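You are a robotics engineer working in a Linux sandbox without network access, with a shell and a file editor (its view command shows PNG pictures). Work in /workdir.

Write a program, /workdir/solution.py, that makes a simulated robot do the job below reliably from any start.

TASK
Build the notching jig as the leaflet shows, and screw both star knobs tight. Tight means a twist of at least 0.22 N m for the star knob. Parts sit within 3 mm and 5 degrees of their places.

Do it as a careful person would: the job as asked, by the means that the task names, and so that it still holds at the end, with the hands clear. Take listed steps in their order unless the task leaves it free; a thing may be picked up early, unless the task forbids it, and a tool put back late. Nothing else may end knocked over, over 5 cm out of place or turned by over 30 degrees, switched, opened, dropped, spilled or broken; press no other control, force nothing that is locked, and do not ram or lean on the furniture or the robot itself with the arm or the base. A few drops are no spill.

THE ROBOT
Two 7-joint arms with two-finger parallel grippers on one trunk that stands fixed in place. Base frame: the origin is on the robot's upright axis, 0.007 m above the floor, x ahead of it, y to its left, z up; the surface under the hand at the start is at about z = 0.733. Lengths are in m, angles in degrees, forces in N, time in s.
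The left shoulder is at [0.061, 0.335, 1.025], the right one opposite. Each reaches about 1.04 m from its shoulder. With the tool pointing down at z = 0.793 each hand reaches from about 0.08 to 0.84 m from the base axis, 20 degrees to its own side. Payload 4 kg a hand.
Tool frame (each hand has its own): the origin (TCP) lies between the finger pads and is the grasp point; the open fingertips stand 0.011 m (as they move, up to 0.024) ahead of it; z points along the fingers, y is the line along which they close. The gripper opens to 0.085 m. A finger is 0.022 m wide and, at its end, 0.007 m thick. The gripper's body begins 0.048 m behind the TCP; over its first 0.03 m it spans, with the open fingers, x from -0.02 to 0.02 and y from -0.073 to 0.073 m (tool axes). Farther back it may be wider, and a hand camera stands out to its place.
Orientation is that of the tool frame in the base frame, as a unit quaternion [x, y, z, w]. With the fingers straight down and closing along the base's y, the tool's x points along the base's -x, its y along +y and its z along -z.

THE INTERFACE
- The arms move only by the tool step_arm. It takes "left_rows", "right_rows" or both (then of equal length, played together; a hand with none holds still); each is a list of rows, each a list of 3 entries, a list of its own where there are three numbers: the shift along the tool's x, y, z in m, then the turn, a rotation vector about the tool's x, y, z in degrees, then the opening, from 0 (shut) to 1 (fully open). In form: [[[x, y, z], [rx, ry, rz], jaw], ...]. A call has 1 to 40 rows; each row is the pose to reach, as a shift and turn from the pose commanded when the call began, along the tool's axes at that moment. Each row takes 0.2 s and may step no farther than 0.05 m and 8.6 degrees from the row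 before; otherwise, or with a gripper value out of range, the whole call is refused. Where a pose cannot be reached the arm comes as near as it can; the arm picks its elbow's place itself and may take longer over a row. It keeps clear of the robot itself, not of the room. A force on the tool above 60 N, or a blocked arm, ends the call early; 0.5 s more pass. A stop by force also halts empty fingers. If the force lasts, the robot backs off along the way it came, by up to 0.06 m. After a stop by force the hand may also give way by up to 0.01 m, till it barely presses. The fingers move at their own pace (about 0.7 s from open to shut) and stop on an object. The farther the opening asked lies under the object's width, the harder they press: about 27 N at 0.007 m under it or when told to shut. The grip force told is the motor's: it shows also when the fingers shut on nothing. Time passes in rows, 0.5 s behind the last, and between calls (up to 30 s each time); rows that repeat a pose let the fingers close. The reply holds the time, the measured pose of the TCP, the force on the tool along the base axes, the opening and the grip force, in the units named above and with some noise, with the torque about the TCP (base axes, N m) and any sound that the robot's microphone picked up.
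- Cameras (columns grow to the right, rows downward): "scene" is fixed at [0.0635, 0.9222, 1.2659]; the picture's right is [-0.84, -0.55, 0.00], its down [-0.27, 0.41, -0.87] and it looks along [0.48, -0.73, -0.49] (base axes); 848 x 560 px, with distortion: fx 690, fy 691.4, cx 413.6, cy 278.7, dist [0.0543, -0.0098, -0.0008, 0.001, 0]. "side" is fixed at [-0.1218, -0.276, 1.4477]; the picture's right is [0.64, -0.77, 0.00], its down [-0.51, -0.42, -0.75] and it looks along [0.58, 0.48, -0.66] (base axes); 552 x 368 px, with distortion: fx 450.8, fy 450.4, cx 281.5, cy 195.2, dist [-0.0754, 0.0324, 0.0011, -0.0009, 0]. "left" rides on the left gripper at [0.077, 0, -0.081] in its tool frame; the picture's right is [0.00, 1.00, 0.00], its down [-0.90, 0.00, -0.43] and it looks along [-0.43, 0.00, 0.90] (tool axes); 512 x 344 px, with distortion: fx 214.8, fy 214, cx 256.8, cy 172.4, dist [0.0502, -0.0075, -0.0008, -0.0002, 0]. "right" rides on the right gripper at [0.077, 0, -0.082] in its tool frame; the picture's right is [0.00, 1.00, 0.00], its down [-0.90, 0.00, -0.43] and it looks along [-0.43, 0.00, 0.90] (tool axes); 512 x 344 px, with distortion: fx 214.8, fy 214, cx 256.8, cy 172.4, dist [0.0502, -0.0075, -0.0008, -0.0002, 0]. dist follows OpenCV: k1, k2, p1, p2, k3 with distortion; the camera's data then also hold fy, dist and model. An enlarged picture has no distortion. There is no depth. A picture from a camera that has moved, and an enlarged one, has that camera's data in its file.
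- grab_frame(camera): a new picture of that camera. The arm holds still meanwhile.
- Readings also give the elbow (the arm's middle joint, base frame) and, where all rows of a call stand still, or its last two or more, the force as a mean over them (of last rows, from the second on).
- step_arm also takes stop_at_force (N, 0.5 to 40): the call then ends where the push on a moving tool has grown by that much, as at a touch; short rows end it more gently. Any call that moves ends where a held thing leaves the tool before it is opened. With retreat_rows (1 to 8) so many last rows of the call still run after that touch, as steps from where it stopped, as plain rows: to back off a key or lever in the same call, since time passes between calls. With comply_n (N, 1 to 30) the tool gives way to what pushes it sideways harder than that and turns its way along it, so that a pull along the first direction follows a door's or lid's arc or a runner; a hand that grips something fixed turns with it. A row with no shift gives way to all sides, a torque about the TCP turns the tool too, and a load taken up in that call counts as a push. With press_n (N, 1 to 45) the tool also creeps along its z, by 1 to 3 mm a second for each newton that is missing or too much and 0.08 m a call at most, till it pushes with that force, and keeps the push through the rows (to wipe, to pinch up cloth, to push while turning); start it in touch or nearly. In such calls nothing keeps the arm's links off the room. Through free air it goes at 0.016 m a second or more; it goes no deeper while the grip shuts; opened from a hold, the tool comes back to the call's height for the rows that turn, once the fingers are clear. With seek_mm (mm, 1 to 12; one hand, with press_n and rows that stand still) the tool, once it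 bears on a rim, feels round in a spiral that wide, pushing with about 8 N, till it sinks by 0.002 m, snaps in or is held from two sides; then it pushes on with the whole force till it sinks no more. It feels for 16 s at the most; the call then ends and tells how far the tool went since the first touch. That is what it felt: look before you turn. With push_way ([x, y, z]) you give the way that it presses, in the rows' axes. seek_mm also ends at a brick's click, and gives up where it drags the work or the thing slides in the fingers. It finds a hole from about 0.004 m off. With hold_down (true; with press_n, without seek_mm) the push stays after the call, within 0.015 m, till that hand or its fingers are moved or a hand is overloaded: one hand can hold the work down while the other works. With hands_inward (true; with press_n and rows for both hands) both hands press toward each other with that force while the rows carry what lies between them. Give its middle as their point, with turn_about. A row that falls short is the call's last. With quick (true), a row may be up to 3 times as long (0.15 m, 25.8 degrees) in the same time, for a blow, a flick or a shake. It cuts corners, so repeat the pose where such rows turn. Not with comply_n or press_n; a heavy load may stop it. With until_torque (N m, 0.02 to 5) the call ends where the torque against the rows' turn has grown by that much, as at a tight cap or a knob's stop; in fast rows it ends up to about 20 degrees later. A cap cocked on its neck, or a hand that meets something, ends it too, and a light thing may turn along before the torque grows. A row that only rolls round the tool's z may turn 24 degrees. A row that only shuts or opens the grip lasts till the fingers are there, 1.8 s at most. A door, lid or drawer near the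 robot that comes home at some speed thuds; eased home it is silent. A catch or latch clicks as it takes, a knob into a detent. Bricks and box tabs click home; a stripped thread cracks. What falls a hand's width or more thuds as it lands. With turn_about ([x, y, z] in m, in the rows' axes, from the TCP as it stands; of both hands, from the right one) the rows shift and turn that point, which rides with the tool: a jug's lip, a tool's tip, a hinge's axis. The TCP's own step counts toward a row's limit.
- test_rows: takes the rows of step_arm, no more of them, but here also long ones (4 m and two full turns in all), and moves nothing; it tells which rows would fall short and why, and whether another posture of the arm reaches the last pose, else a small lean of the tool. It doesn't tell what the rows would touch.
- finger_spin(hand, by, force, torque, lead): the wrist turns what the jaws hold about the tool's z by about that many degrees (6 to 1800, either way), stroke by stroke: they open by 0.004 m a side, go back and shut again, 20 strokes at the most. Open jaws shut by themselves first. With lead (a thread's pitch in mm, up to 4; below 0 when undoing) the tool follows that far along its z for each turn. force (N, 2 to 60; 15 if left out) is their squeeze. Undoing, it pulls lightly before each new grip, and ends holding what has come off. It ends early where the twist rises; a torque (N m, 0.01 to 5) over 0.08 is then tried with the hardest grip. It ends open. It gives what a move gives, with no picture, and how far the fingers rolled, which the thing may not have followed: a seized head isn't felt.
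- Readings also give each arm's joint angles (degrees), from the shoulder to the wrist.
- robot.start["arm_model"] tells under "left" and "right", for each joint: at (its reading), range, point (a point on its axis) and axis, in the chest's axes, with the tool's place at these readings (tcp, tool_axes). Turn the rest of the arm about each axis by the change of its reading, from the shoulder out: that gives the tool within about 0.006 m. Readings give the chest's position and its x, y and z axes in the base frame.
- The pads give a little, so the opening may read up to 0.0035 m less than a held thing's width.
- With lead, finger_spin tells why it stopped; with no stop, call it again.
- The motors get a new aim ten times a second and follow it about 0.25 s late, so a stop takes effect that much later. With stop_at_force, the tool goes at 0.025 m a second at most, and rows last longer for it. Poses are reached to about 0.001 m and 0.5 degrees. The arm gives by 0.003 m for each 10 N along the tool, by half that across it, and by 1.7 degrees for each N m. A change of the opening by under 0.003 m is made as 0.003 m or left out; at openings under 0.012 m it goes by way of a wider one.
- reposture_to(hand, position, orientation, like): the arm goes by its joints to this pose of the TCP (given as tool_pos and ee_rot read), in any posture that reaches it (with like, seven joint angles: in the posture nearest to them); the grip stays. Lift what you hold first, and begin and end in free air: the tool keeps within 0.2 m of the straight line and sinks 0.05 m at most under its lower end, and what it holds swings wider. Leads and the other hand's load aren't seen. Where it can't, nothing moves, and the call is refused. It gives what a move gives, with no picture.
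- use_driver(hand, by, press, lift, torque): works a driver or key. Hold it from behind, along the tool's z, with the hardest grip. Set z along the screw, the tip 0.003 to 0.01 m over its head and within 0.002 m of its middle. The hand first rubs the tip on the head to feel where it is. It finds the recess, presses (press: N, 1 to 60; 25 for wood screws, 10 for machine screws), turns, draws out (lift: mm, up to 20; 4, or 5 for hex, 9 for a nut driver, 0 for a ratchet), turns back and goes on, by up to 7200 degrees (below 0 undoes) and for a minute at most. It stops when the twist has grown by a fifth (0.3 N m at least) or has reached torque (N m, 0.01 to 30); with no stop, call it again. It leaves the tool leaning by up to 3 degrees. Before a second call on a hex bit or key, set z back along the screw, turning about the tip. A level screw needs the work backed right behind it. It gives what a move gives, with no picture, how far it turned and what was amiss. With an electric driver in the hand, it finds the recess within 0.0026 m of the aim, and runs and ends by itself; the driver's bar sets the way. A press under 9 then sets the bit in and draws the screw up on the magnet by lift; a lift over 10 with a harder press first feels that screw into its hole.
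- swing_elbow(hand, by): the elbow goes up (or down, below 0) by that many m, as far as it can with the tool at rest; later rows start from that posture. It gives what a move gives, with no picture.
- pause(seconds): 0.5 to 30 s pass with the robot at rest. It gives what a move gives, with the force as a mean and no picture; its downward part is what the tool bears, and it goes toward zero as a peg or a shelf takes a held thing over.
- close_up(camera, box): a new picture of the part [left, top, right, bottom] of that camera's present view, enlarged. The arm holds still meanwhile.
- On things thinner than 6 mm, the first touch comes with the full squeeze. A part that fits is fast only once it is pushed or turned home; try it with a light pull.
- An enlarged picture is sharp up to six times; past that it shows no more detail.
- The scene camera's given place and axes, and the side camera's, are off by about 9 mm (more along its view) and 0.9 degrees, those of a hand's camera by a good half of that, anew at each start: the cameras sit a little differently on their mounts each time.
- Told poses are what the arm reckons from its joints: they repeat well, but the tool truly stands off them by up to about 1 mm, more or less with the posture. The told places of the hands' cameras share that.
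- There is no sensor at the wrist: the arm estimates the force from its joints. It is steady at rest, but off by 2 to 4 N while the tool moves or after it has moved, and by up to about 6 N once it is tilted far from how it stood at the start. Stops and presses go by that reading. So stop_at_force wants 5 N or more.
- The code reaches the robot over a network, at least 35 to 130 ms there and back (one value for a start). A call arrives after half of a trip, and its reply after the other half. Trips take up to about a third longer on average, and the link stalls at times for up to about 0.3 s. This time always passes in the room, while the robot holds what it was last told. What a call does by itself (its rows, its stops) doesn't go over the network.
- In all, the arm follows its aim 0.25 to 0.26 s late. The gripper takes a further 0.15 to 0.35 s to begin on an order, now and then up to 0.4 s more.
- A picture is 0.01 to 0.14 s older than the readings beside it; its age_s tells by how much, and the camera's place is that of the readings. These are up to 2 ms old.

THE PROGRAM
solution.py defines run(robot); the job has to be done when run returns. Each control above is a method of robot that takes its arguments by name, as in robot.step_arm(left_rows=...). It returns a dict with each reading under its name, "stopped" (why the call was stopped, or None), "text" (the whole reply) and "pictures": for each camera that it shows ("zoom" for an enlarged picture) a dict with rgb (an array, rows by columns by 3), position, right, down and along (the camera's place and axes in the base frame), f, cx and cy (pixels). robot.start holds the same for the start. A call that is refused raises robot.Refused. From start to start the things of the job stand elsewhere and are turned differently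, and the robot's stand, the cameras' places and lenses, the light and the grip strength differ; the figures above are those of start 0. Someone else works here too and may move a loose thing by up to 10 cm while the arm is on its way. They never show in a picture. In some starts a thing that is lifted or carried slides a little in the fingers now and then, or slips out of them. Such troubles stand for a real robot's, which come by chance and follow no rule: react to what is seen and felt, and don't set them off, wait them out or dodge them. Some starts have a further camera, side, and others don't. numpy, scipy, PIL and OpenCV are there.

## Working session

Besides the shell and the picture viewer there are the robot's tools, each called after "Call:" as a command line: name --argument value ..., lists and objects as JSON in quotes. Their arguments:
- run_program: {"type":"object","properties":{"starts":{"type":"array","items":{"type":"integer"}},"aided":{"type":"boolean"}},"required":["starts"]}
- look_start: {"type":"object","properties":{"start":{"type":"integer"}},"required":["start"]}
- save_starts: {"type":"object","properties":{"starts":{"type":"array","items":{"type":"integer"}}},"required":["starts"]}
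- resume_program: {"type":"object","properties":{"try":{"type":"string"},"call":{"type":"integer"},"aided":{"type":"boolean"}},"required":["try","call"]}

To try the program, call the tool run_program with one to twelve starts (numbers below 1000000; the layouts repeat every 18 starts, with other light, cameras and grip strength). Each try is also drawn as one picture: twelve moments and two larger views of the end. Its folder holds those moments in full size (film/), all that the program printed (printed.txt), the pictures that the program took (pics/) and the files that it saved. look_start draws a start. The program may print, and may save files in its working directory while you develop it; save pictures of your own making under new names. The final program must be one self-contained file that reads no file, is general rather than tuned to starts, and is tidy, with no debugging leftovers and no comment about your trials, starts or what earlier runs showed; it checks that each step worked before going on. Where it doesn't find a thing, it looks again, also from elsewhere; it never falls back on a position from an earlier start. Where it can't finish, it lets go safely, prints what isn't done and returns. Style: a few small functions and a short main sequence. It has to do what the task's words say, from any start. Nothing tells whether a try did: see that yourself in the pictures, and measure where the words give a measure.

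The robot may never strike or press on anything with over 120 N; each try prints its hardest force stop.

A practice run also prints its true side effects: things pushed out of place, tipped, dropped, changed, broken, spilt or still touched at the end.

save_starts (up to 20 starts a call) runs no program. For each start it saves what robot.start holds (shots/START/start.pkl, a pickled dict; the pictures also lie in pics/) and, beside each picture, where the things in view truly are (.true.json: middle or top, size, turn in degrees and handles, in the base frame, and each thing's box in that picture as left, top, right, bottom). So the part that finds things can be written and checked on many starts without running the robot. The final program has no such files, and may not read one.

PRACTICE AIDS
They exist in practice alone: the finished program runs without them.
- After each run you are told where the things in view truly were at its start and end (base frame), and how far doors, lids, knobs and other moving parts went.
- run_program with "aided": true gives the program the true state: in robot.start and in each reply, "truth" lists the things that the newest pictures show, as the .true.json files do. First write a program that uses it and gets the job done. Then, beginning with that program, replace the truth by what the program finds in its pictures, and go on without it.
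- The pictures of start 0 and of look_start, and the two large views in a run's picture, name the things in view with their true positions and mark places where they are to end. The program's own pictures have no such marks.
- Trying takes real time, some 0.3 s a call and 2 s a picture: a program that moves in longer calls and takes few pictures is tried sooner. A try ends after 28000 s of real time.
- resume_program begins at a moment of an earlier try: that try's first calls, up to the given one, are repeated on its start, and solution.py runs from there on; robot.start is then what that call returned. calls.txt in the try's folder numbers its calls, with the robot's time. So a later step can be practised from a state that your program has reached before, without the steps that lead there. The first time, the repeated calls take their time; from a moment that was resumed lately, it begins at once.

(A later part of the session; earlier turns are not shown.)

View /workdir/pics/scenes0.png

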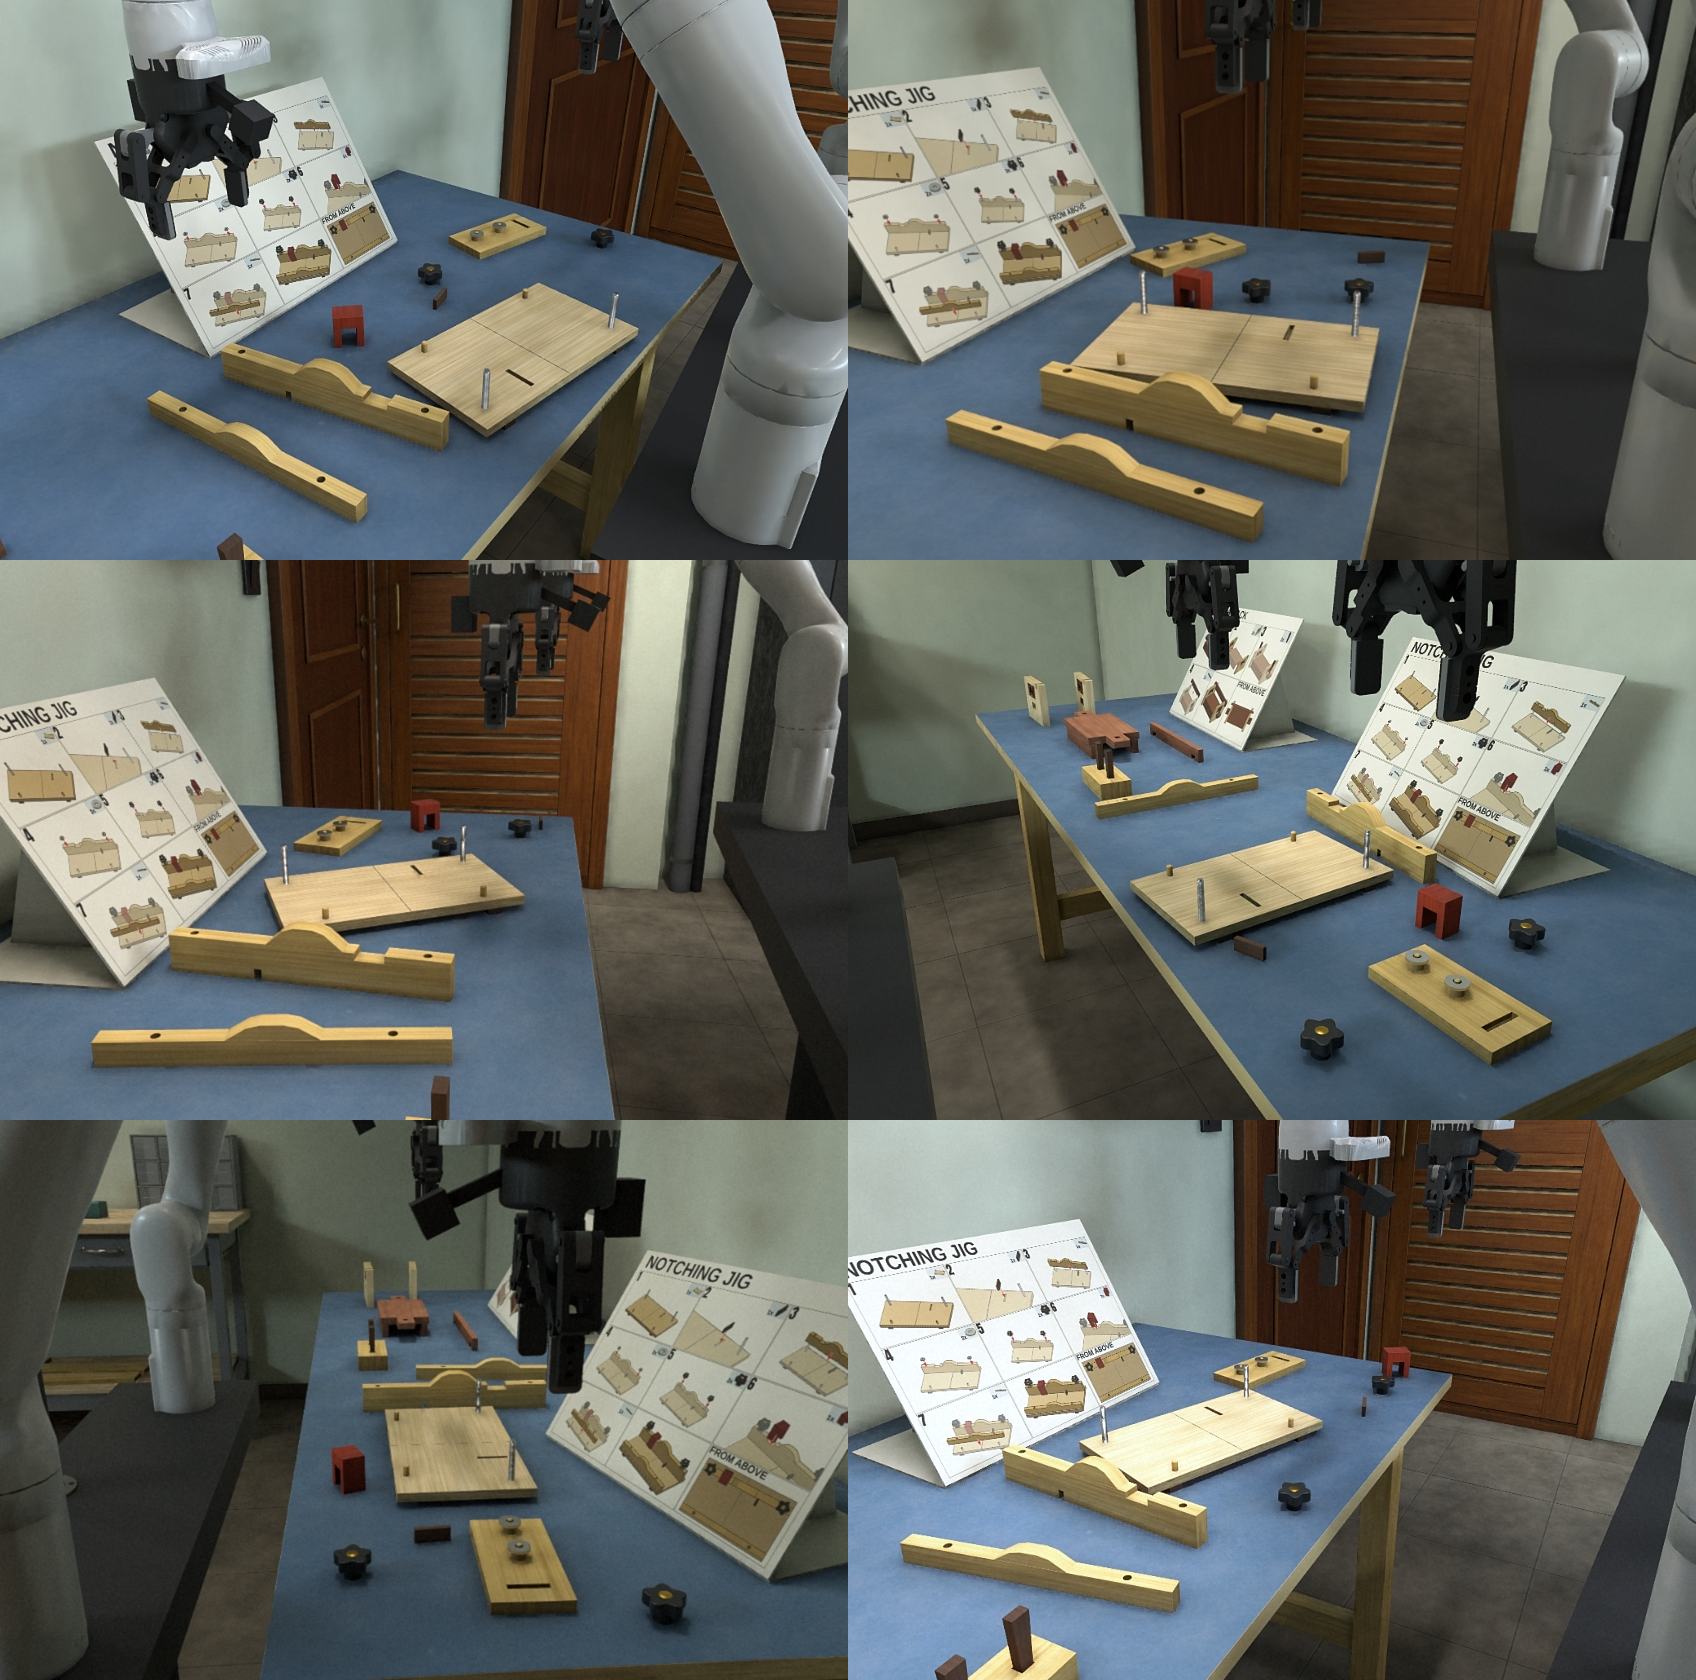

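View /workdir/pics/scenes1.png

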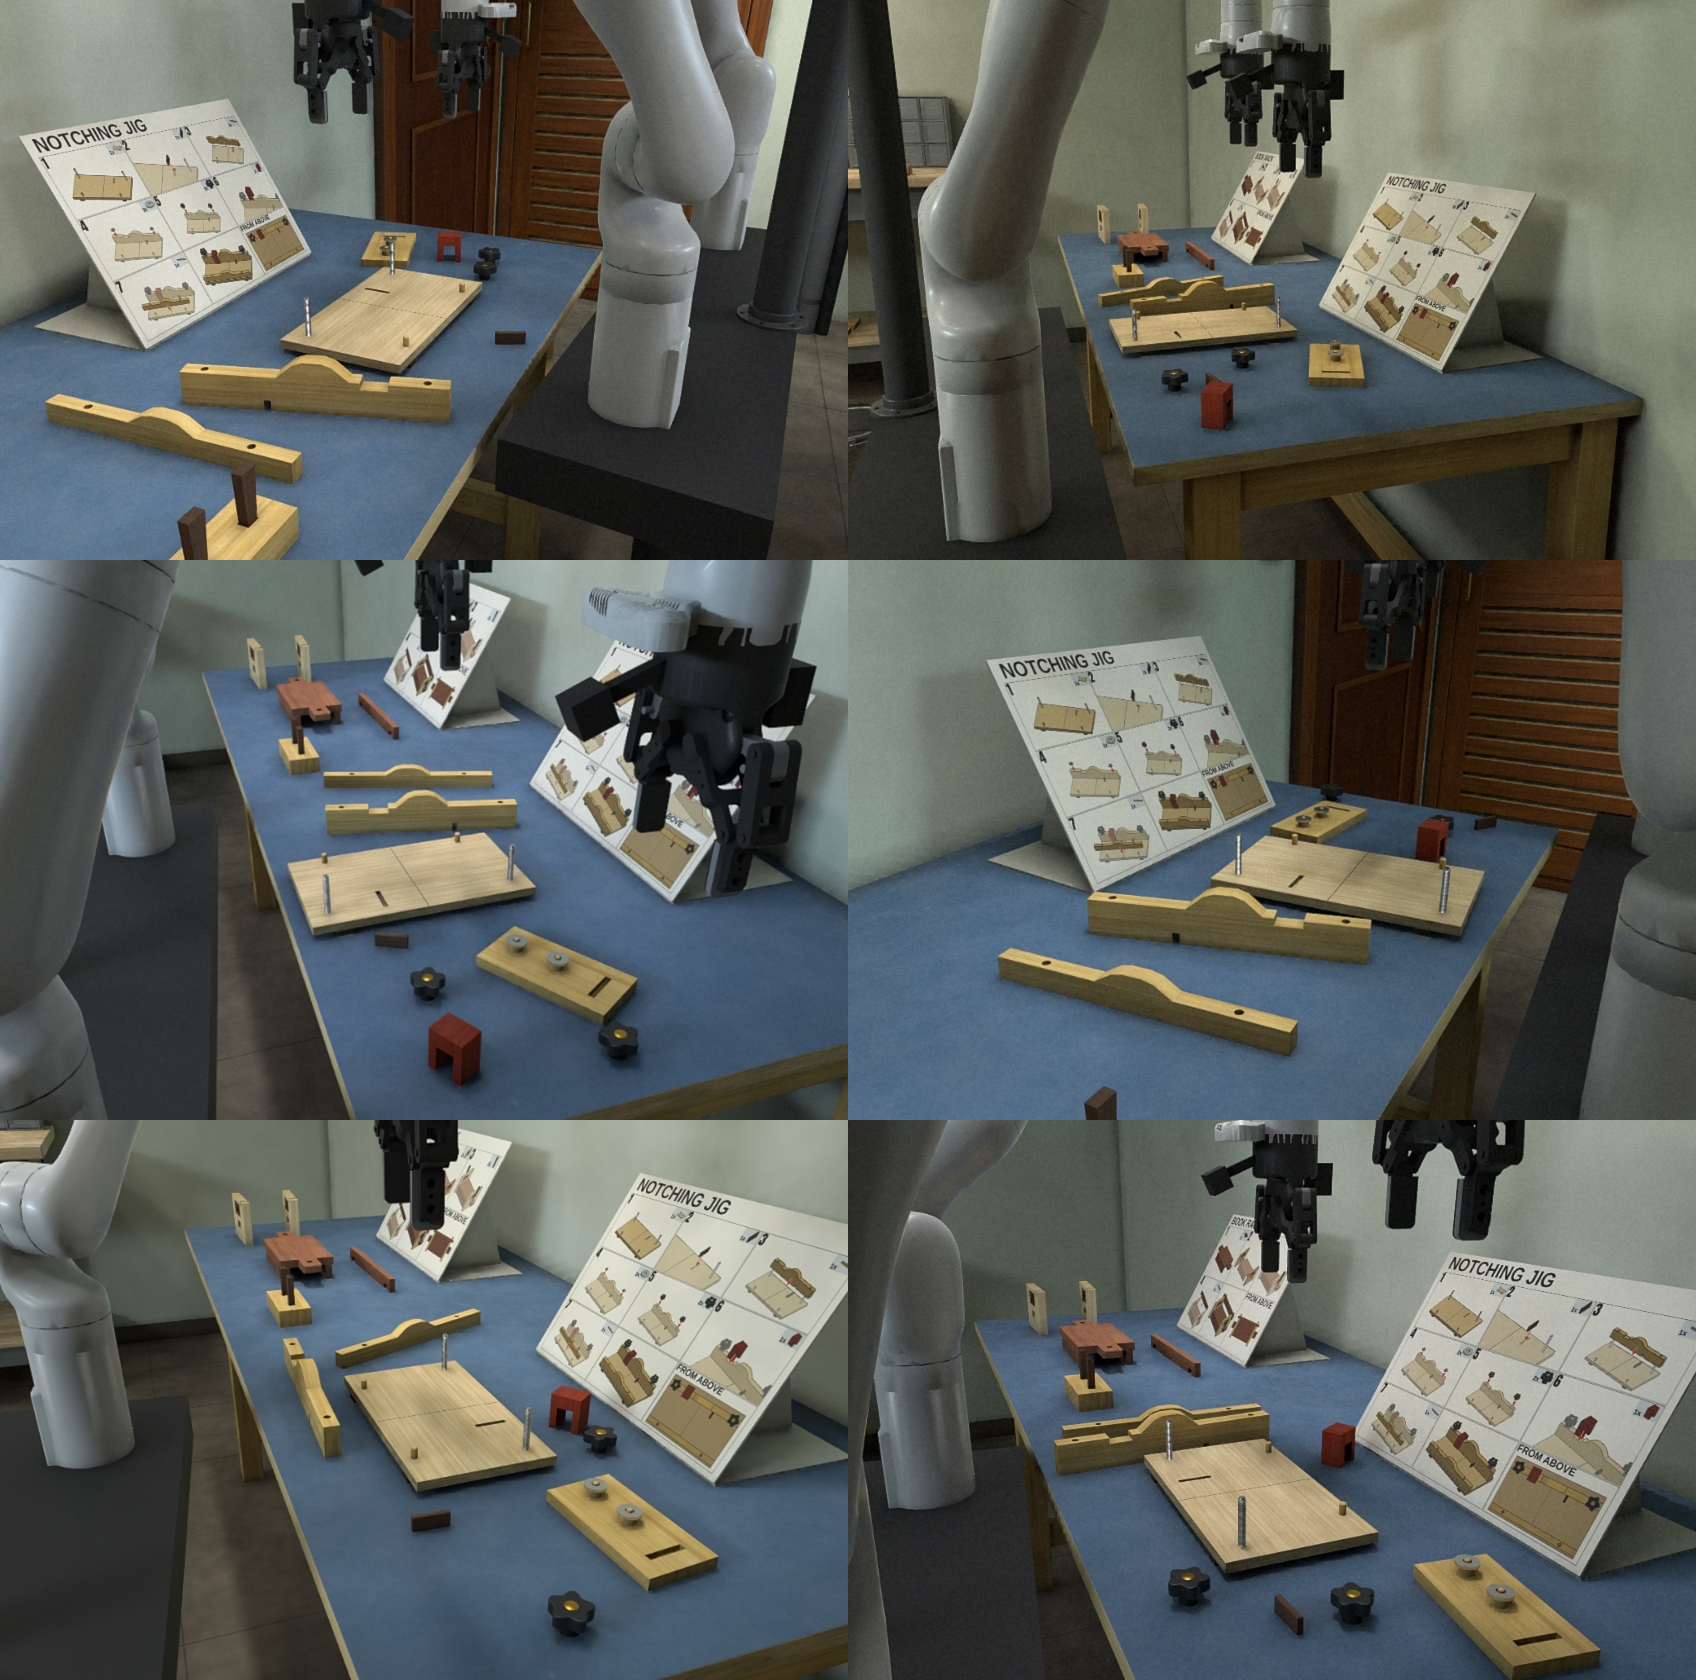

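View /workdir/pics/scenes2.png

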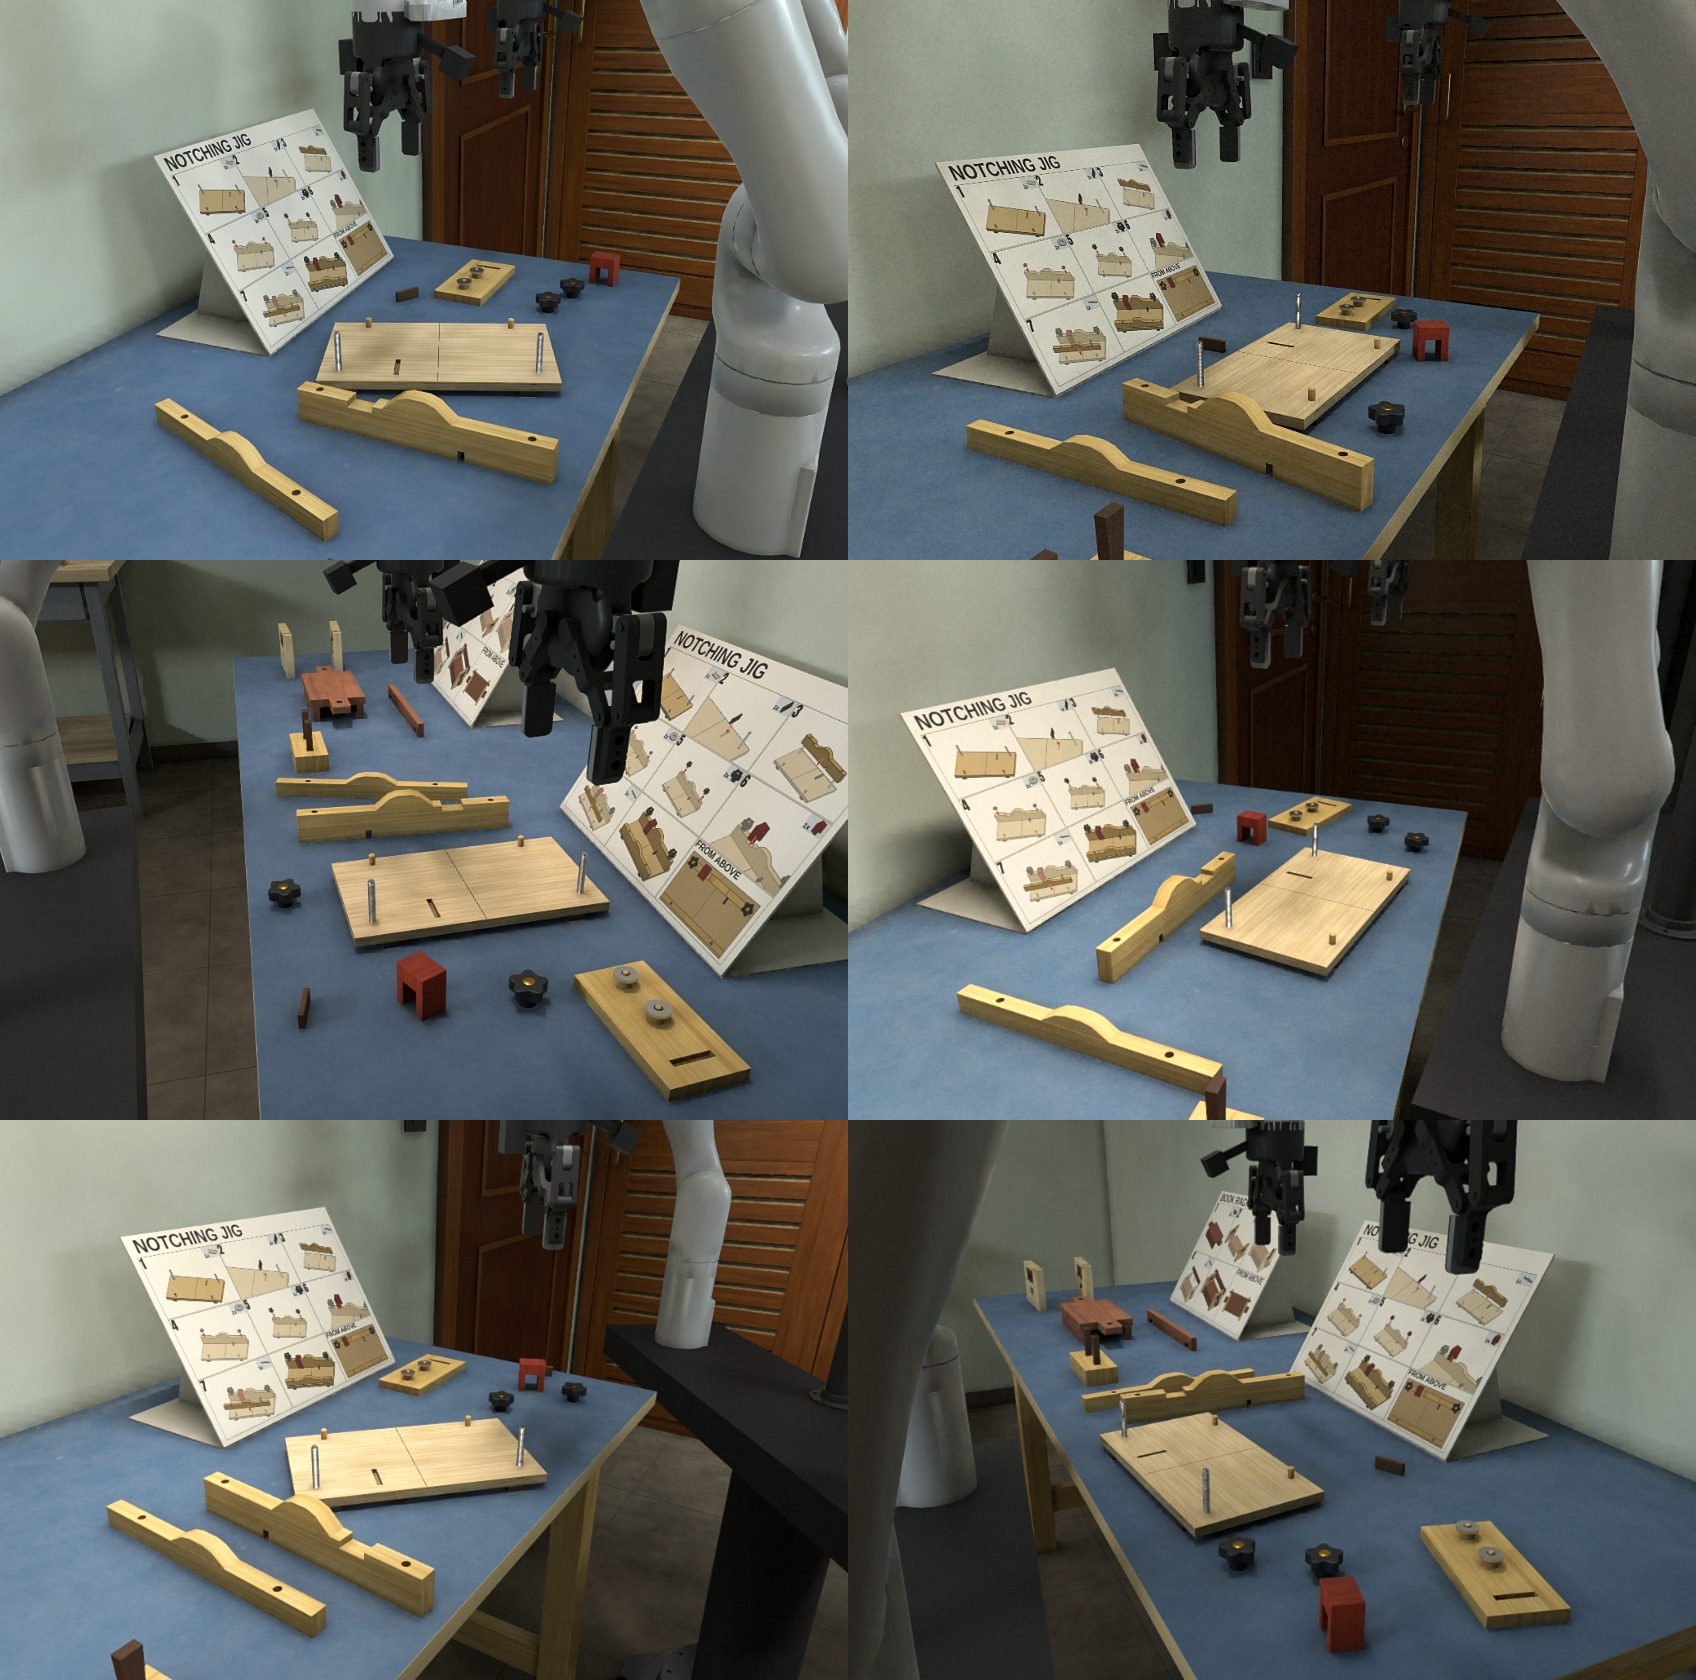

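```bash
cd /workdir && cat > dev/lib0.py <<'E'
import numpy as np, pickle
from scipy.spatial.transform import Rotation as Rot
def down(yaw):
    return Rot.from_euler('z',yaw,degrees=True)*Rot.from_quat([0,1,0,0])
class Arm:
    def __init__(s,robot,side):
        s.robot,s.side=robot,side; s.r=robot.start; s.jaw=1.0
    @property
    def p(s): return np.array(s.r[s.side+'_tool_pos'])
    @property
    def R(s): return Rot.from_quat(s.r[s.side+'_ee_rot'])
    def move(s,p,R=None,step=0.04,**kw):
        R=s.R if R is None else R
        d=s.R.inv().apply(np.array(p)-s.p); w=(s.R.inv()*R).as_rotvec(degrees=True)
        n=int(max(1,np.ceil(np.linalg.norm(d)/step),np.ceil(np.linalg.norm(w)/8)))
        rows=[[list(d*k/n),list(w*k/n),s.jaw] for k in range(1,n+1)]
        s.r=s.robot.step_arm(**{s.side+'_rows':rows},**kw)
        print(s.side,'move',np.round(p,4),'err',np.round((s.p-p)*1000,1),np.round((s.R.inv()*R).as_rotvec(degrees=True),2),s.r['stopped'],s.r[s.side+'_joint angles'],s.r[s.side+'_force'],list(s.r.get('pictures',{})))
        return s.r
E
cat dev/lib0.py > solution.py; cat >> solution.py <<'E'
def run(robot):
    L,R=Arm(robot,'left'),Arm(robot,'right')
    print(robot.start.get('truth'))
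    R.move([0.4,-0.3,1.05])
    print(R.r['text'])
    L.move([0.58,0.25,1.0],Rot.from_euler('y',-28,degrees=True)*down(0))
    r=robot.grab_frame(camera='left')
    print(r['text'], r.keys())
    r=robot.close_up(camera='left',box=[96,20,416,235])
    print(r['text'], {k:(v if k!='rgb' else v.shape) for k,v in r['pictures']['zoom'].items()})
    r=robot.close_up(camera='left',box=[0,0,512,344])
    print({k:(v if k!='rgb' else v.shape) for k,v in r['pictures']['zoom'].items()})
    L.move([0.45,0.55,1.1],down(0))
    for box in ([269,28,454,197],[275,40,365,120],[355,60,455,140],[269,90,369,170],[345,110,445,200]):
        r=robot.close_up(camera='side',box=box)
        print({k:(v if k!='rgb' else v.shape) for k,v in r['pictures']['zoom'].items()})
E
```

```text
(no output)
```

Call:
run_program --starts '[0]' --aided true

```text
start 0: the program ran to its end; ended at 8 s after 11 calls; force stops 0; side effects: none; picture: runs/003_start0/film.png
truly, at the start (base frame, m): jig deck middle [0.354, 0.213, 0.77], turned 75.0 degrees; low bridge middle [0.515, 0.539, 0.752], turned -180.0 degrees; dark index block middle [0.508, 0.151, 0.742], turned -172.0 degrees; notched fence middle [0.496, 0.426, 0.764], turned 6.0 degrees; stop block middle [0.562, 0.303, 0.757], turned -140.0 degrees; washer middle [0.553, -0.045, 0.759], turned -109.0 degrees; washer middle [0.535, -0.096, 0.759], turned -109.0 degrees; star knob middle [0.372, -0.166, 0.746], turned -116.0 degrees; star knob middle [0.555, 0.103, 0.746], turned -34.0 degrees; dark wedge middle [0.394, 0.671, 0.777], turned -96.0 degrees; dark wedge middle [0.4, 0.731, 0.777], turned -96.0 degrees; wedge holder middle [0.397, 0.701, 0.748], turned -96.0 degrees; washer holder middle [0.536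, -0.094, 0.748], turned -109.0 degrees; leaflet middle [0.778, 0.223, 0.866], turned -92.0 degrees
truly, at the end (base frame, m): jig deck middle [0.354, 0.213, 0.77], turned 75.0 degrees; low bridge middle [0.515, 0.539, 0.752], turned -180.0 degrees; dark index block middle [0.508, 0.151, 0.742], turned -172.0 degrees; notched fence middle [0.496, 0.426, 0.764], turned 6.0 degrees; stop block middle [0.562, 0.303, 0.757], turned -140.0 degrees; washer middle [0.553, -0.045, 0.759], turned -109.0 degrees; washer middle [0.535, -0.096, 0.759], turned -109.0 degrees; star knob middle [0.372, -0.166, 0.746], turned -116.0 degrees; star knob middle [0.555, 0.103, 0.746], turned -34.0 degrees; dark wedge middle [0.394, 0.671, 0.777], turned -96.0 degrees; dark wedge middle [0.4, 0.731, 0.777], turned -96.0 degrees; wedge holder middle [0.397, 0.701, 0.748], turned -96.0 degrees; washer holder middle [0.536, -0.094, 0.748], turned -109.0 degrees
 0.0853
right_grip_force: 0.1
right_joint angles: [10.5, 5.1, 6.5, 100.5, -0.7, 74.5, 176.1]
right_elbow: [0.0989, -0.3281, 1.444]
right joints allow a turn about the tool's z of: [350.0, 0.0]
chest position: [0.0001, -0.0, 1.0247]
chest axes: [[1.0, 0.0, 0.0], [0.0, 1.0, 0.0], [0.0, 0.0, 1.0]]
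left move [0.58 0.25 1.  ] err [ 0.  -0.1  0.3] [0.25 0.24 0.06] None [56.6, 21.9, 60.2, 106.3, -29.7, 36.5, -163.2] [4.0, 0.8, -0.1] []
taken dict_keys(['stopped', 'text', 'taken', 'truth', 'pictures'])
1.63 times; it has an f, cx and cy of its own {'position': array([0.4735, 0.2483, 1.0351]), 'right': array([-2.0e-04,  1.0e+00,  2.6e-03]), 'down': array([ 0.5954, -0.002 ,  0.8034]), 'along': array([ 0.8034,  0.0018, -0.5954]), 'f': 350.2, 'cx': 257.0, 'cy': 243.4, 'age_s': 0.045, 'rgb': (346, 512, 3)}
{'position': array([0.4735, 0.2488, 1.0353]), 'right': array([-4.0e-04,  1.0e+00,  1.9e-03]), 'down': array([ 0.5953, -0.0013,  0.8034]), 'along': array([ 0.8034,  0.0015, -0.5953]), 'f': 221.0, 'cx': 256.5, 'cy': 172.8, 'age_s': 0.054, 'rgb': (346, 512, 3)}
left move [0.45 0.55 1.1 ] err [ 1.5  1.1 -0.5] [-0.34 -0.34 -0.34] None [7.3, 25.9, 61.0, 74.7, -22.3, 92.4, -129.4] [1.0, 1.3, -3.1] []
{'position': array([-0.1218, -0.276 ,  1.4477]), 'right': array([ 0.6353, -0.7723,  0.    ]), 'down': array([-0.5077, -0.4177, -0.7535]), 'along': array([ 0.5819,  0.4787, -0.6575]), 'f': 970.8, 'cx': 99.5, 'cy': 368.4, 'age_s': 0.111, 'rgb': (372, 552, 3)}
{'position': array([-0.1218, -0.276 ,  1.4477]), 'right': array([ 0.6353, -0.7723,  0.    ]), 'down': array([-0.5077, -0.4177, -0.7535]), 'along': array([ 0.5819,  0.4787, -0.6575]), 'f': 2051.1, 'cx': 98.2, 'cy': 715.7, 'age_s': 0.078, 'rgb': (372, 552, 3)}
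{'position': array([-0.1218, -0.276 ,  1.4477]), 'right': array([ 0.6353, -0.7723,  0.    ]), 'down': array([-0.5077, -0.4177, -0.7535]), 'along': array([ 0.5819,  0.4787, -0.6575]), 'f': 2033.7, 'cx': -289.4, 'cy': 622.3, 'age_s': 0.101, 'rgb': (372, 552, 3)}
{'position': array([-0.1218, -0.276 ,  1.4477]), 'right': array([ 0.6353, -0.7723,  0.    ]), 'down': array([-0.5077, -0.4177, -0.7535]), 'along': array([ 0.5819,  0.4787, -0.6575]), 'f': 2073.5, 'cx': 101.9, 'cy': 488.2, 'age_s': 0.077, 'rgb': (372, 552, 3)}
{'position': array([-0.1218, -0.276 ,  1.4477]), 'right': array([ 0.6353, -0.7723,  0.    ]), 'down': array([-0.5077, -0.4177, -0.7535]), 'along': array([ 0.5819,  0.4787, -0.6575]), 'f': 1838.0, 'cx': -191.7, 'cy': 352.4, 'age_s': 0.12, 'rgb': (372, 552, 3)}
```

```bash
cd /workdir && ls runs/003_start0 runs/003_start0/pics; cat runs/003_start0/calls.txt; python3 -c "
from PIL import Image
import glob
fs=sorted(glob.glob('runs/003_start0/pics/*.png'))
fs=[f for f in fs if '000_' not in f]
print(fs)
im=Image.new('RGB',(552*3,372*3))
for i,f in enumerate(fs): im.paste(Image.open(f),((i%3)*552,(i//3)*372))
im.save('pics/a.png')
"; grep -n "joints allow" runs/003_start0/printed.txt
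```

```text
runs/003_start0:
calls.txt
film
film.png
pics
printed.txt
solution.py

runs/003_start0/pics:
000_left.json
000_left.png
000_right.json
000_right.png
000_scene.json
000_scene.png
000_side.json
000_side.png
003_left.json
003_left.png
004_zoom.json
004_zoom.png
005_zoom.json
005_zoom.png
008_zoom.json
008_zoom.png
009_zoom.json
009_zoom.png
010_zoom.json
010_zoom.png
011_zoom.json
011_zoom.png
012_zoom.json
012_zoom.png
1 2.3 s step_arm
2 4.3 s step_arm
3 4.4 s grab_frame
4 4.5 s close_up
5 4.6 s close_up
6 7.1 s step_arm
7 7.2 s close_up
8 7.3 s close_up
9 7.4 s close_up
10 7.5 s close_up
11 7.6 s close_up
['runs/003_start0/pics/003_left.png', 'runs/003_start0/pics/004_zoom.png', 'runs/003_start0/pics/005_zoom.png', 'runs/003_start0/pics/008_zoom.png', 'runs/003_start0/pics/009_zoom.png', 'runs/003_start0/pics/010_zoom.png', 'runs/003_start0/pics/011_zoom.png', 'runs/003_start0/pics/012_zoom.png']
20:right joints allow a turn about the tool's z of: [350.0, 0.0]
```

View /workdir/pics/a.png

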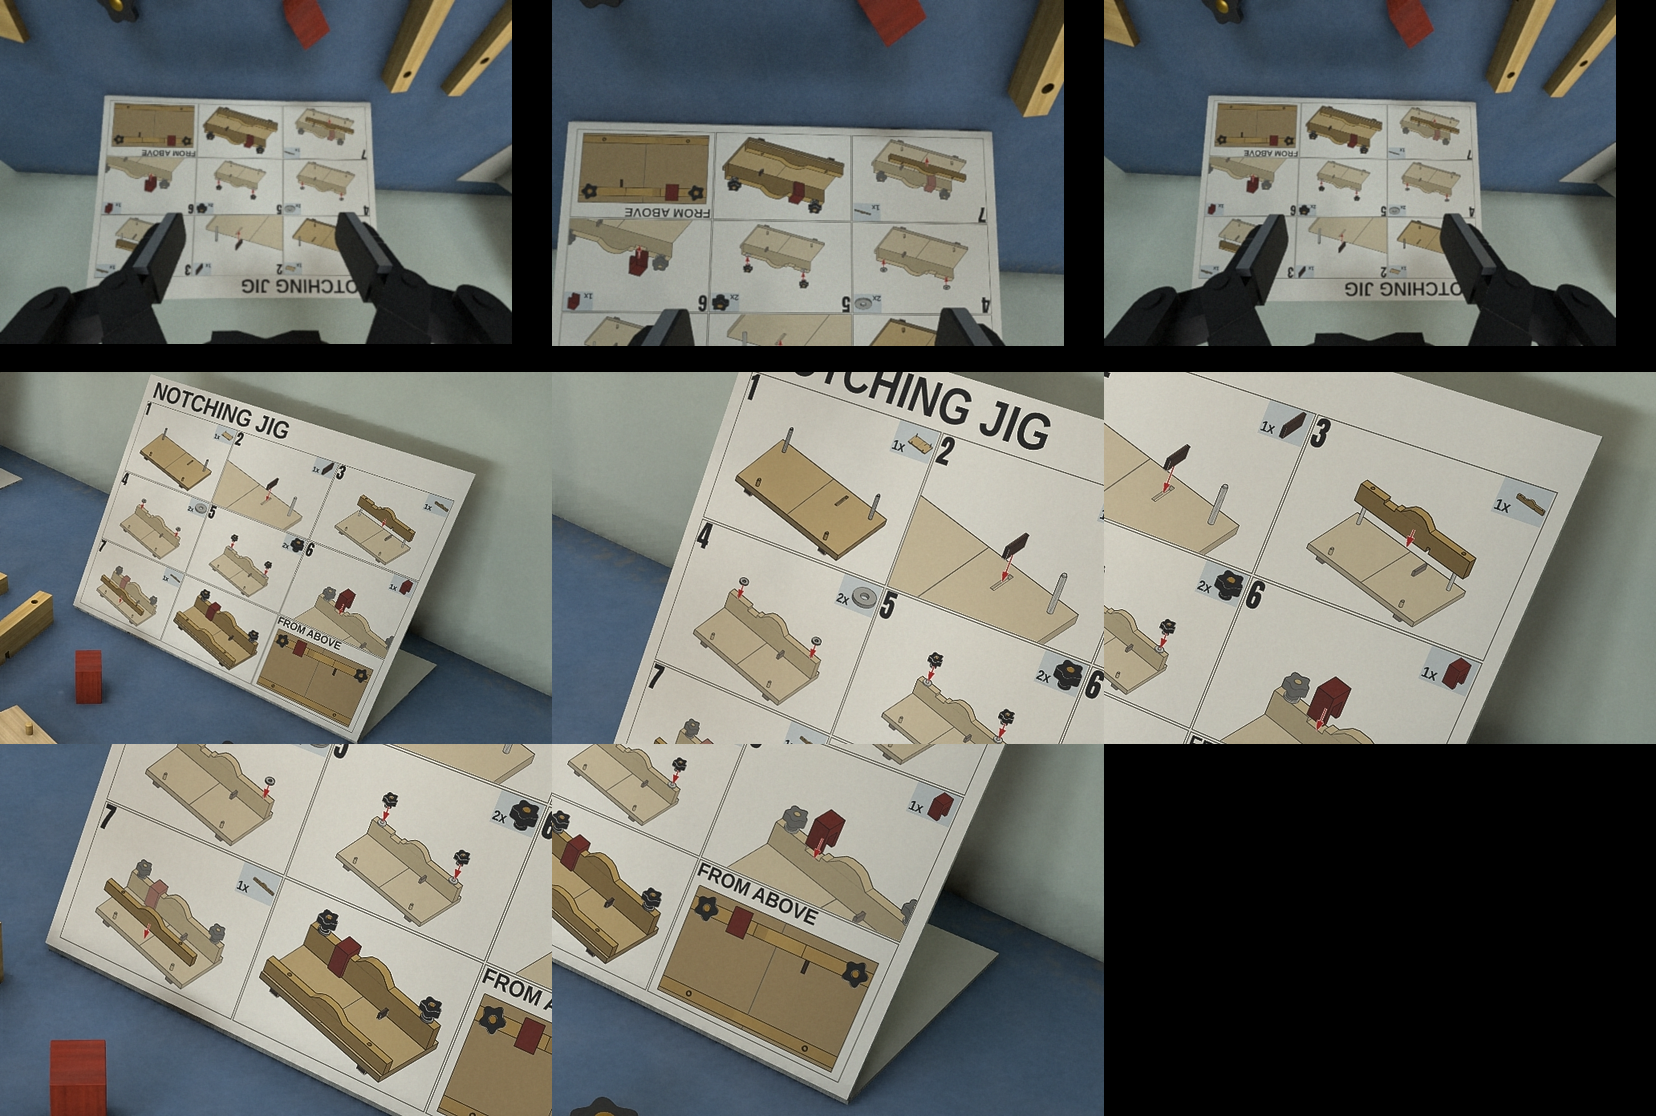

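```bash
cd /workdir && cat >> dev/lib0.py <<'E'
def proj(c,P):
    d=np.atleast_2d(P)-c['position']; x=d@c['right']/(d@c['along']); y=d@c['down']/(d@c['along'])
    k=c.get('dist',[0]*5); r2=x*x+y*y; s=1+k[0]*r2+k[1]*r2*r2
    return np.c_[c['cx']+c['f']*x*s,c['cy']+c.get('fy',c['f'])*y*s]
def zoom(robot,cam,c,P,z):
    h,w=c['rgb'].shape[:2]; u,v=proj(c,P)[0]; a,b=w/z/2,h/z/2
    u=np.clip(u,a,w-a); v=np.clip(v,b,h-b)
    return robot.close_up(camera=cam,box=[int(u-a),int(v-b),int(u+a),int(v+b)])['pictures']['zoom']
E
cat dev/lib0.py > solution.py; cat >> solution.py <<'E'
def run(robot):
    L,R=Arm(robot,'left'),Arm(robot,'right')
    R.move([0.4,-0.3,1.05])
    sc=robot.start['pictures']['scene']
    for P in ([0.562, 0.303, 0.757],[0.555, 0.103, 0.746],[0.545, -0.07, 0.759],[0.34,0.35,0.78]):
        zoom(robot,'scene',sc,P,6)
    L.move([0.66,0.12,0.95],Rot.from_euler('y',-20,degrees=True)*down(0))
    c=robot.grab_frame(camera='left')['pictures']['left']
    zoom(robot,'left',c,[0.705,0.09,0.775],2.5)
    zoom(robot,'left',c,[0.75,0.09,0.85],2.5)
    zoom(robot,'left',c,[0.705,0.22,0.775],2.5)
    L.move([0.56,0.3,0.85],down(0))
    c=robot.grab_frame(camera='left')['pictures']['left']
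    zoom(robot,'left',c,[0.562, 0.303, 0.757],3)
E
cat > dev/sheet.py <<'E'
import sys,glob
from PIL import Image,ImageDraw
def sheet(fs,out='pics/a.png',cols=3,w=512,h=346):
    im=Image.new('RGB',(w*cols,h*((len(fs)+cols-1)//cols)))
    for i,f in enumerate(fs):
        a=Image.open(f).convert('RGB'); a=a.resize((w,int(a.size[1]*w/a.size[0])),Image.LANCZOS); ImageDraw.Draw(a).text((3,3),f.split('/')[-1],fill='yellow')
        im.paste(a,((i%cols)*w,(i//cols)*h))
    im.save(out)
if __name__=='__main__':
    run=sorted(glob.glob('runs/%03d_*'%int(sys.argv[1])))[0]
    fs=[f for f in sorted(glob.glob(run+'/pics/*.png')) if '/000_' not in f]
    if len(sys.argv)>2: 
        a,b=int(sys.argv[2]),int(sys.argv[3]); fs=[f for f in fs if a<=int(f.split('/')[-1].split('_')[0])<=b]
    cols=int(sys.argv[4]) if len(sys.argv)>4 else 3
    w=int(sys.argv[5]) if len(sys.argv)>5 else 512
    sheet(fs,cols=cols,w=w,h=int(w*346/512))
E
```

```text
(no output)
```

Call:
run_program --starts '[0]' --aided true

```text
start 0: the program ran to its end; ended at 8 s after 13 calls; force stops 0; side effects: none; picture: runs/004_start0/film.png
truly, at the start (base frame, m): jig deck middle [0.354, 0.213, 0.77], turned 75.0 degrees; low bridge middle [0.515, 0.539, 0.752], turned -180.0 degrees; dark index block middle [0.508, 0.151, 0.742], turned -172.0 degrees; notched fence middle [0.496, 0.426, 0.764], turned 6.0 degrees; stop block middle [0.562, 0.303, 0.757], turned -140.0 degrees; washer middle [0.553, -0.045, 0.759], turned -109.0 degrees; washer middle [0.535, -0.096, 0.759], turned -109.0 degrees; star knob middle [0.372, -0.166, 0.746], turned -116.0 degrees; star knob middle [0.555, 0.103, 0.746], turned -34.0 degrees; dark wedge middle [0.394, 0.671, 0.777],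 turned -96.0 degrees; dark wedge middle [0.4, 0.731, 0.777], turned -96.0 degrees; wedge holder middle [0.397, 0.701, 0.748], turned -96.0 degrees; washer holder middle [0.536, -0.094, 0.748], turned -109.0 degrees; leaflet middle [0.778, 0.223, 0.866], turned -92.0 degrees
truly, at the end (base frame, m): jig deck middle [0.354, 0.213, 0.77], turned 75.0 degrees; low bridge middle [0.515, 0.539, 0.752], turned -180.0 degrees; dark index block middle [0.508, 0.151, 0.742], turned -172.0 degrees; notched fence middle [0.496, 0.426, 0.764], turned 6.0 degrees; stop block middle [0.562, 0.303, 0.757], turned -140.0 degrees; washer middle [0.553, -0.045, 0.759], turned -109.0 degrees; washer middle [0.535, -0.096, 0.759], turned -109.0 degrees; star knob middle [0.372, -0.166, 0.746], turned -116.0 degrees; star knob middle [0.555, 0.103, 0.746], turned -34.0 degrees; leaflet middle [0.778, 0.223, 0.866], turned -92.0 degrees; washer holder middle [0.536, -0.094, 0.748], turned -109.0 degrees; dark wedge middle [0.394, 0.671, 0.777], turned -96.0 degrees; wedge holder middle [0.397, 0.701, 0.748], turned -96.0 degrees
right move [ 0.4  -0.3   1.05] err [ 0.  -0.9  0. ] [0.11 0.   0.  ] None [10.5, 5.1, 6.5, 100.4, -0.7, 74.5, 176.2] [-2.9, 2.0, -0.7] []
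left move [0.66 0.12 0.95] err [ 1.  -0.7  0.1] [ 0.23  0.15 -0.04] None [53.0, 45.7, 58.5, 78.2, -40.9, 57.1, -173.2] [2.0, 2.4, -0.4] []
left move [0.56 0.3  0.85] err [-1.5 -0.5 -1. ] [-0.46 -0.11 -0.34] None [32.9, 45.7, 51.0, 93.1, -40.0, 61.1, -149.7] [-0.2, 1.0, -1.3] []
```

```bash
cd /workdir && python3 dev/sheet.py 4
```

```text
(no output)
```

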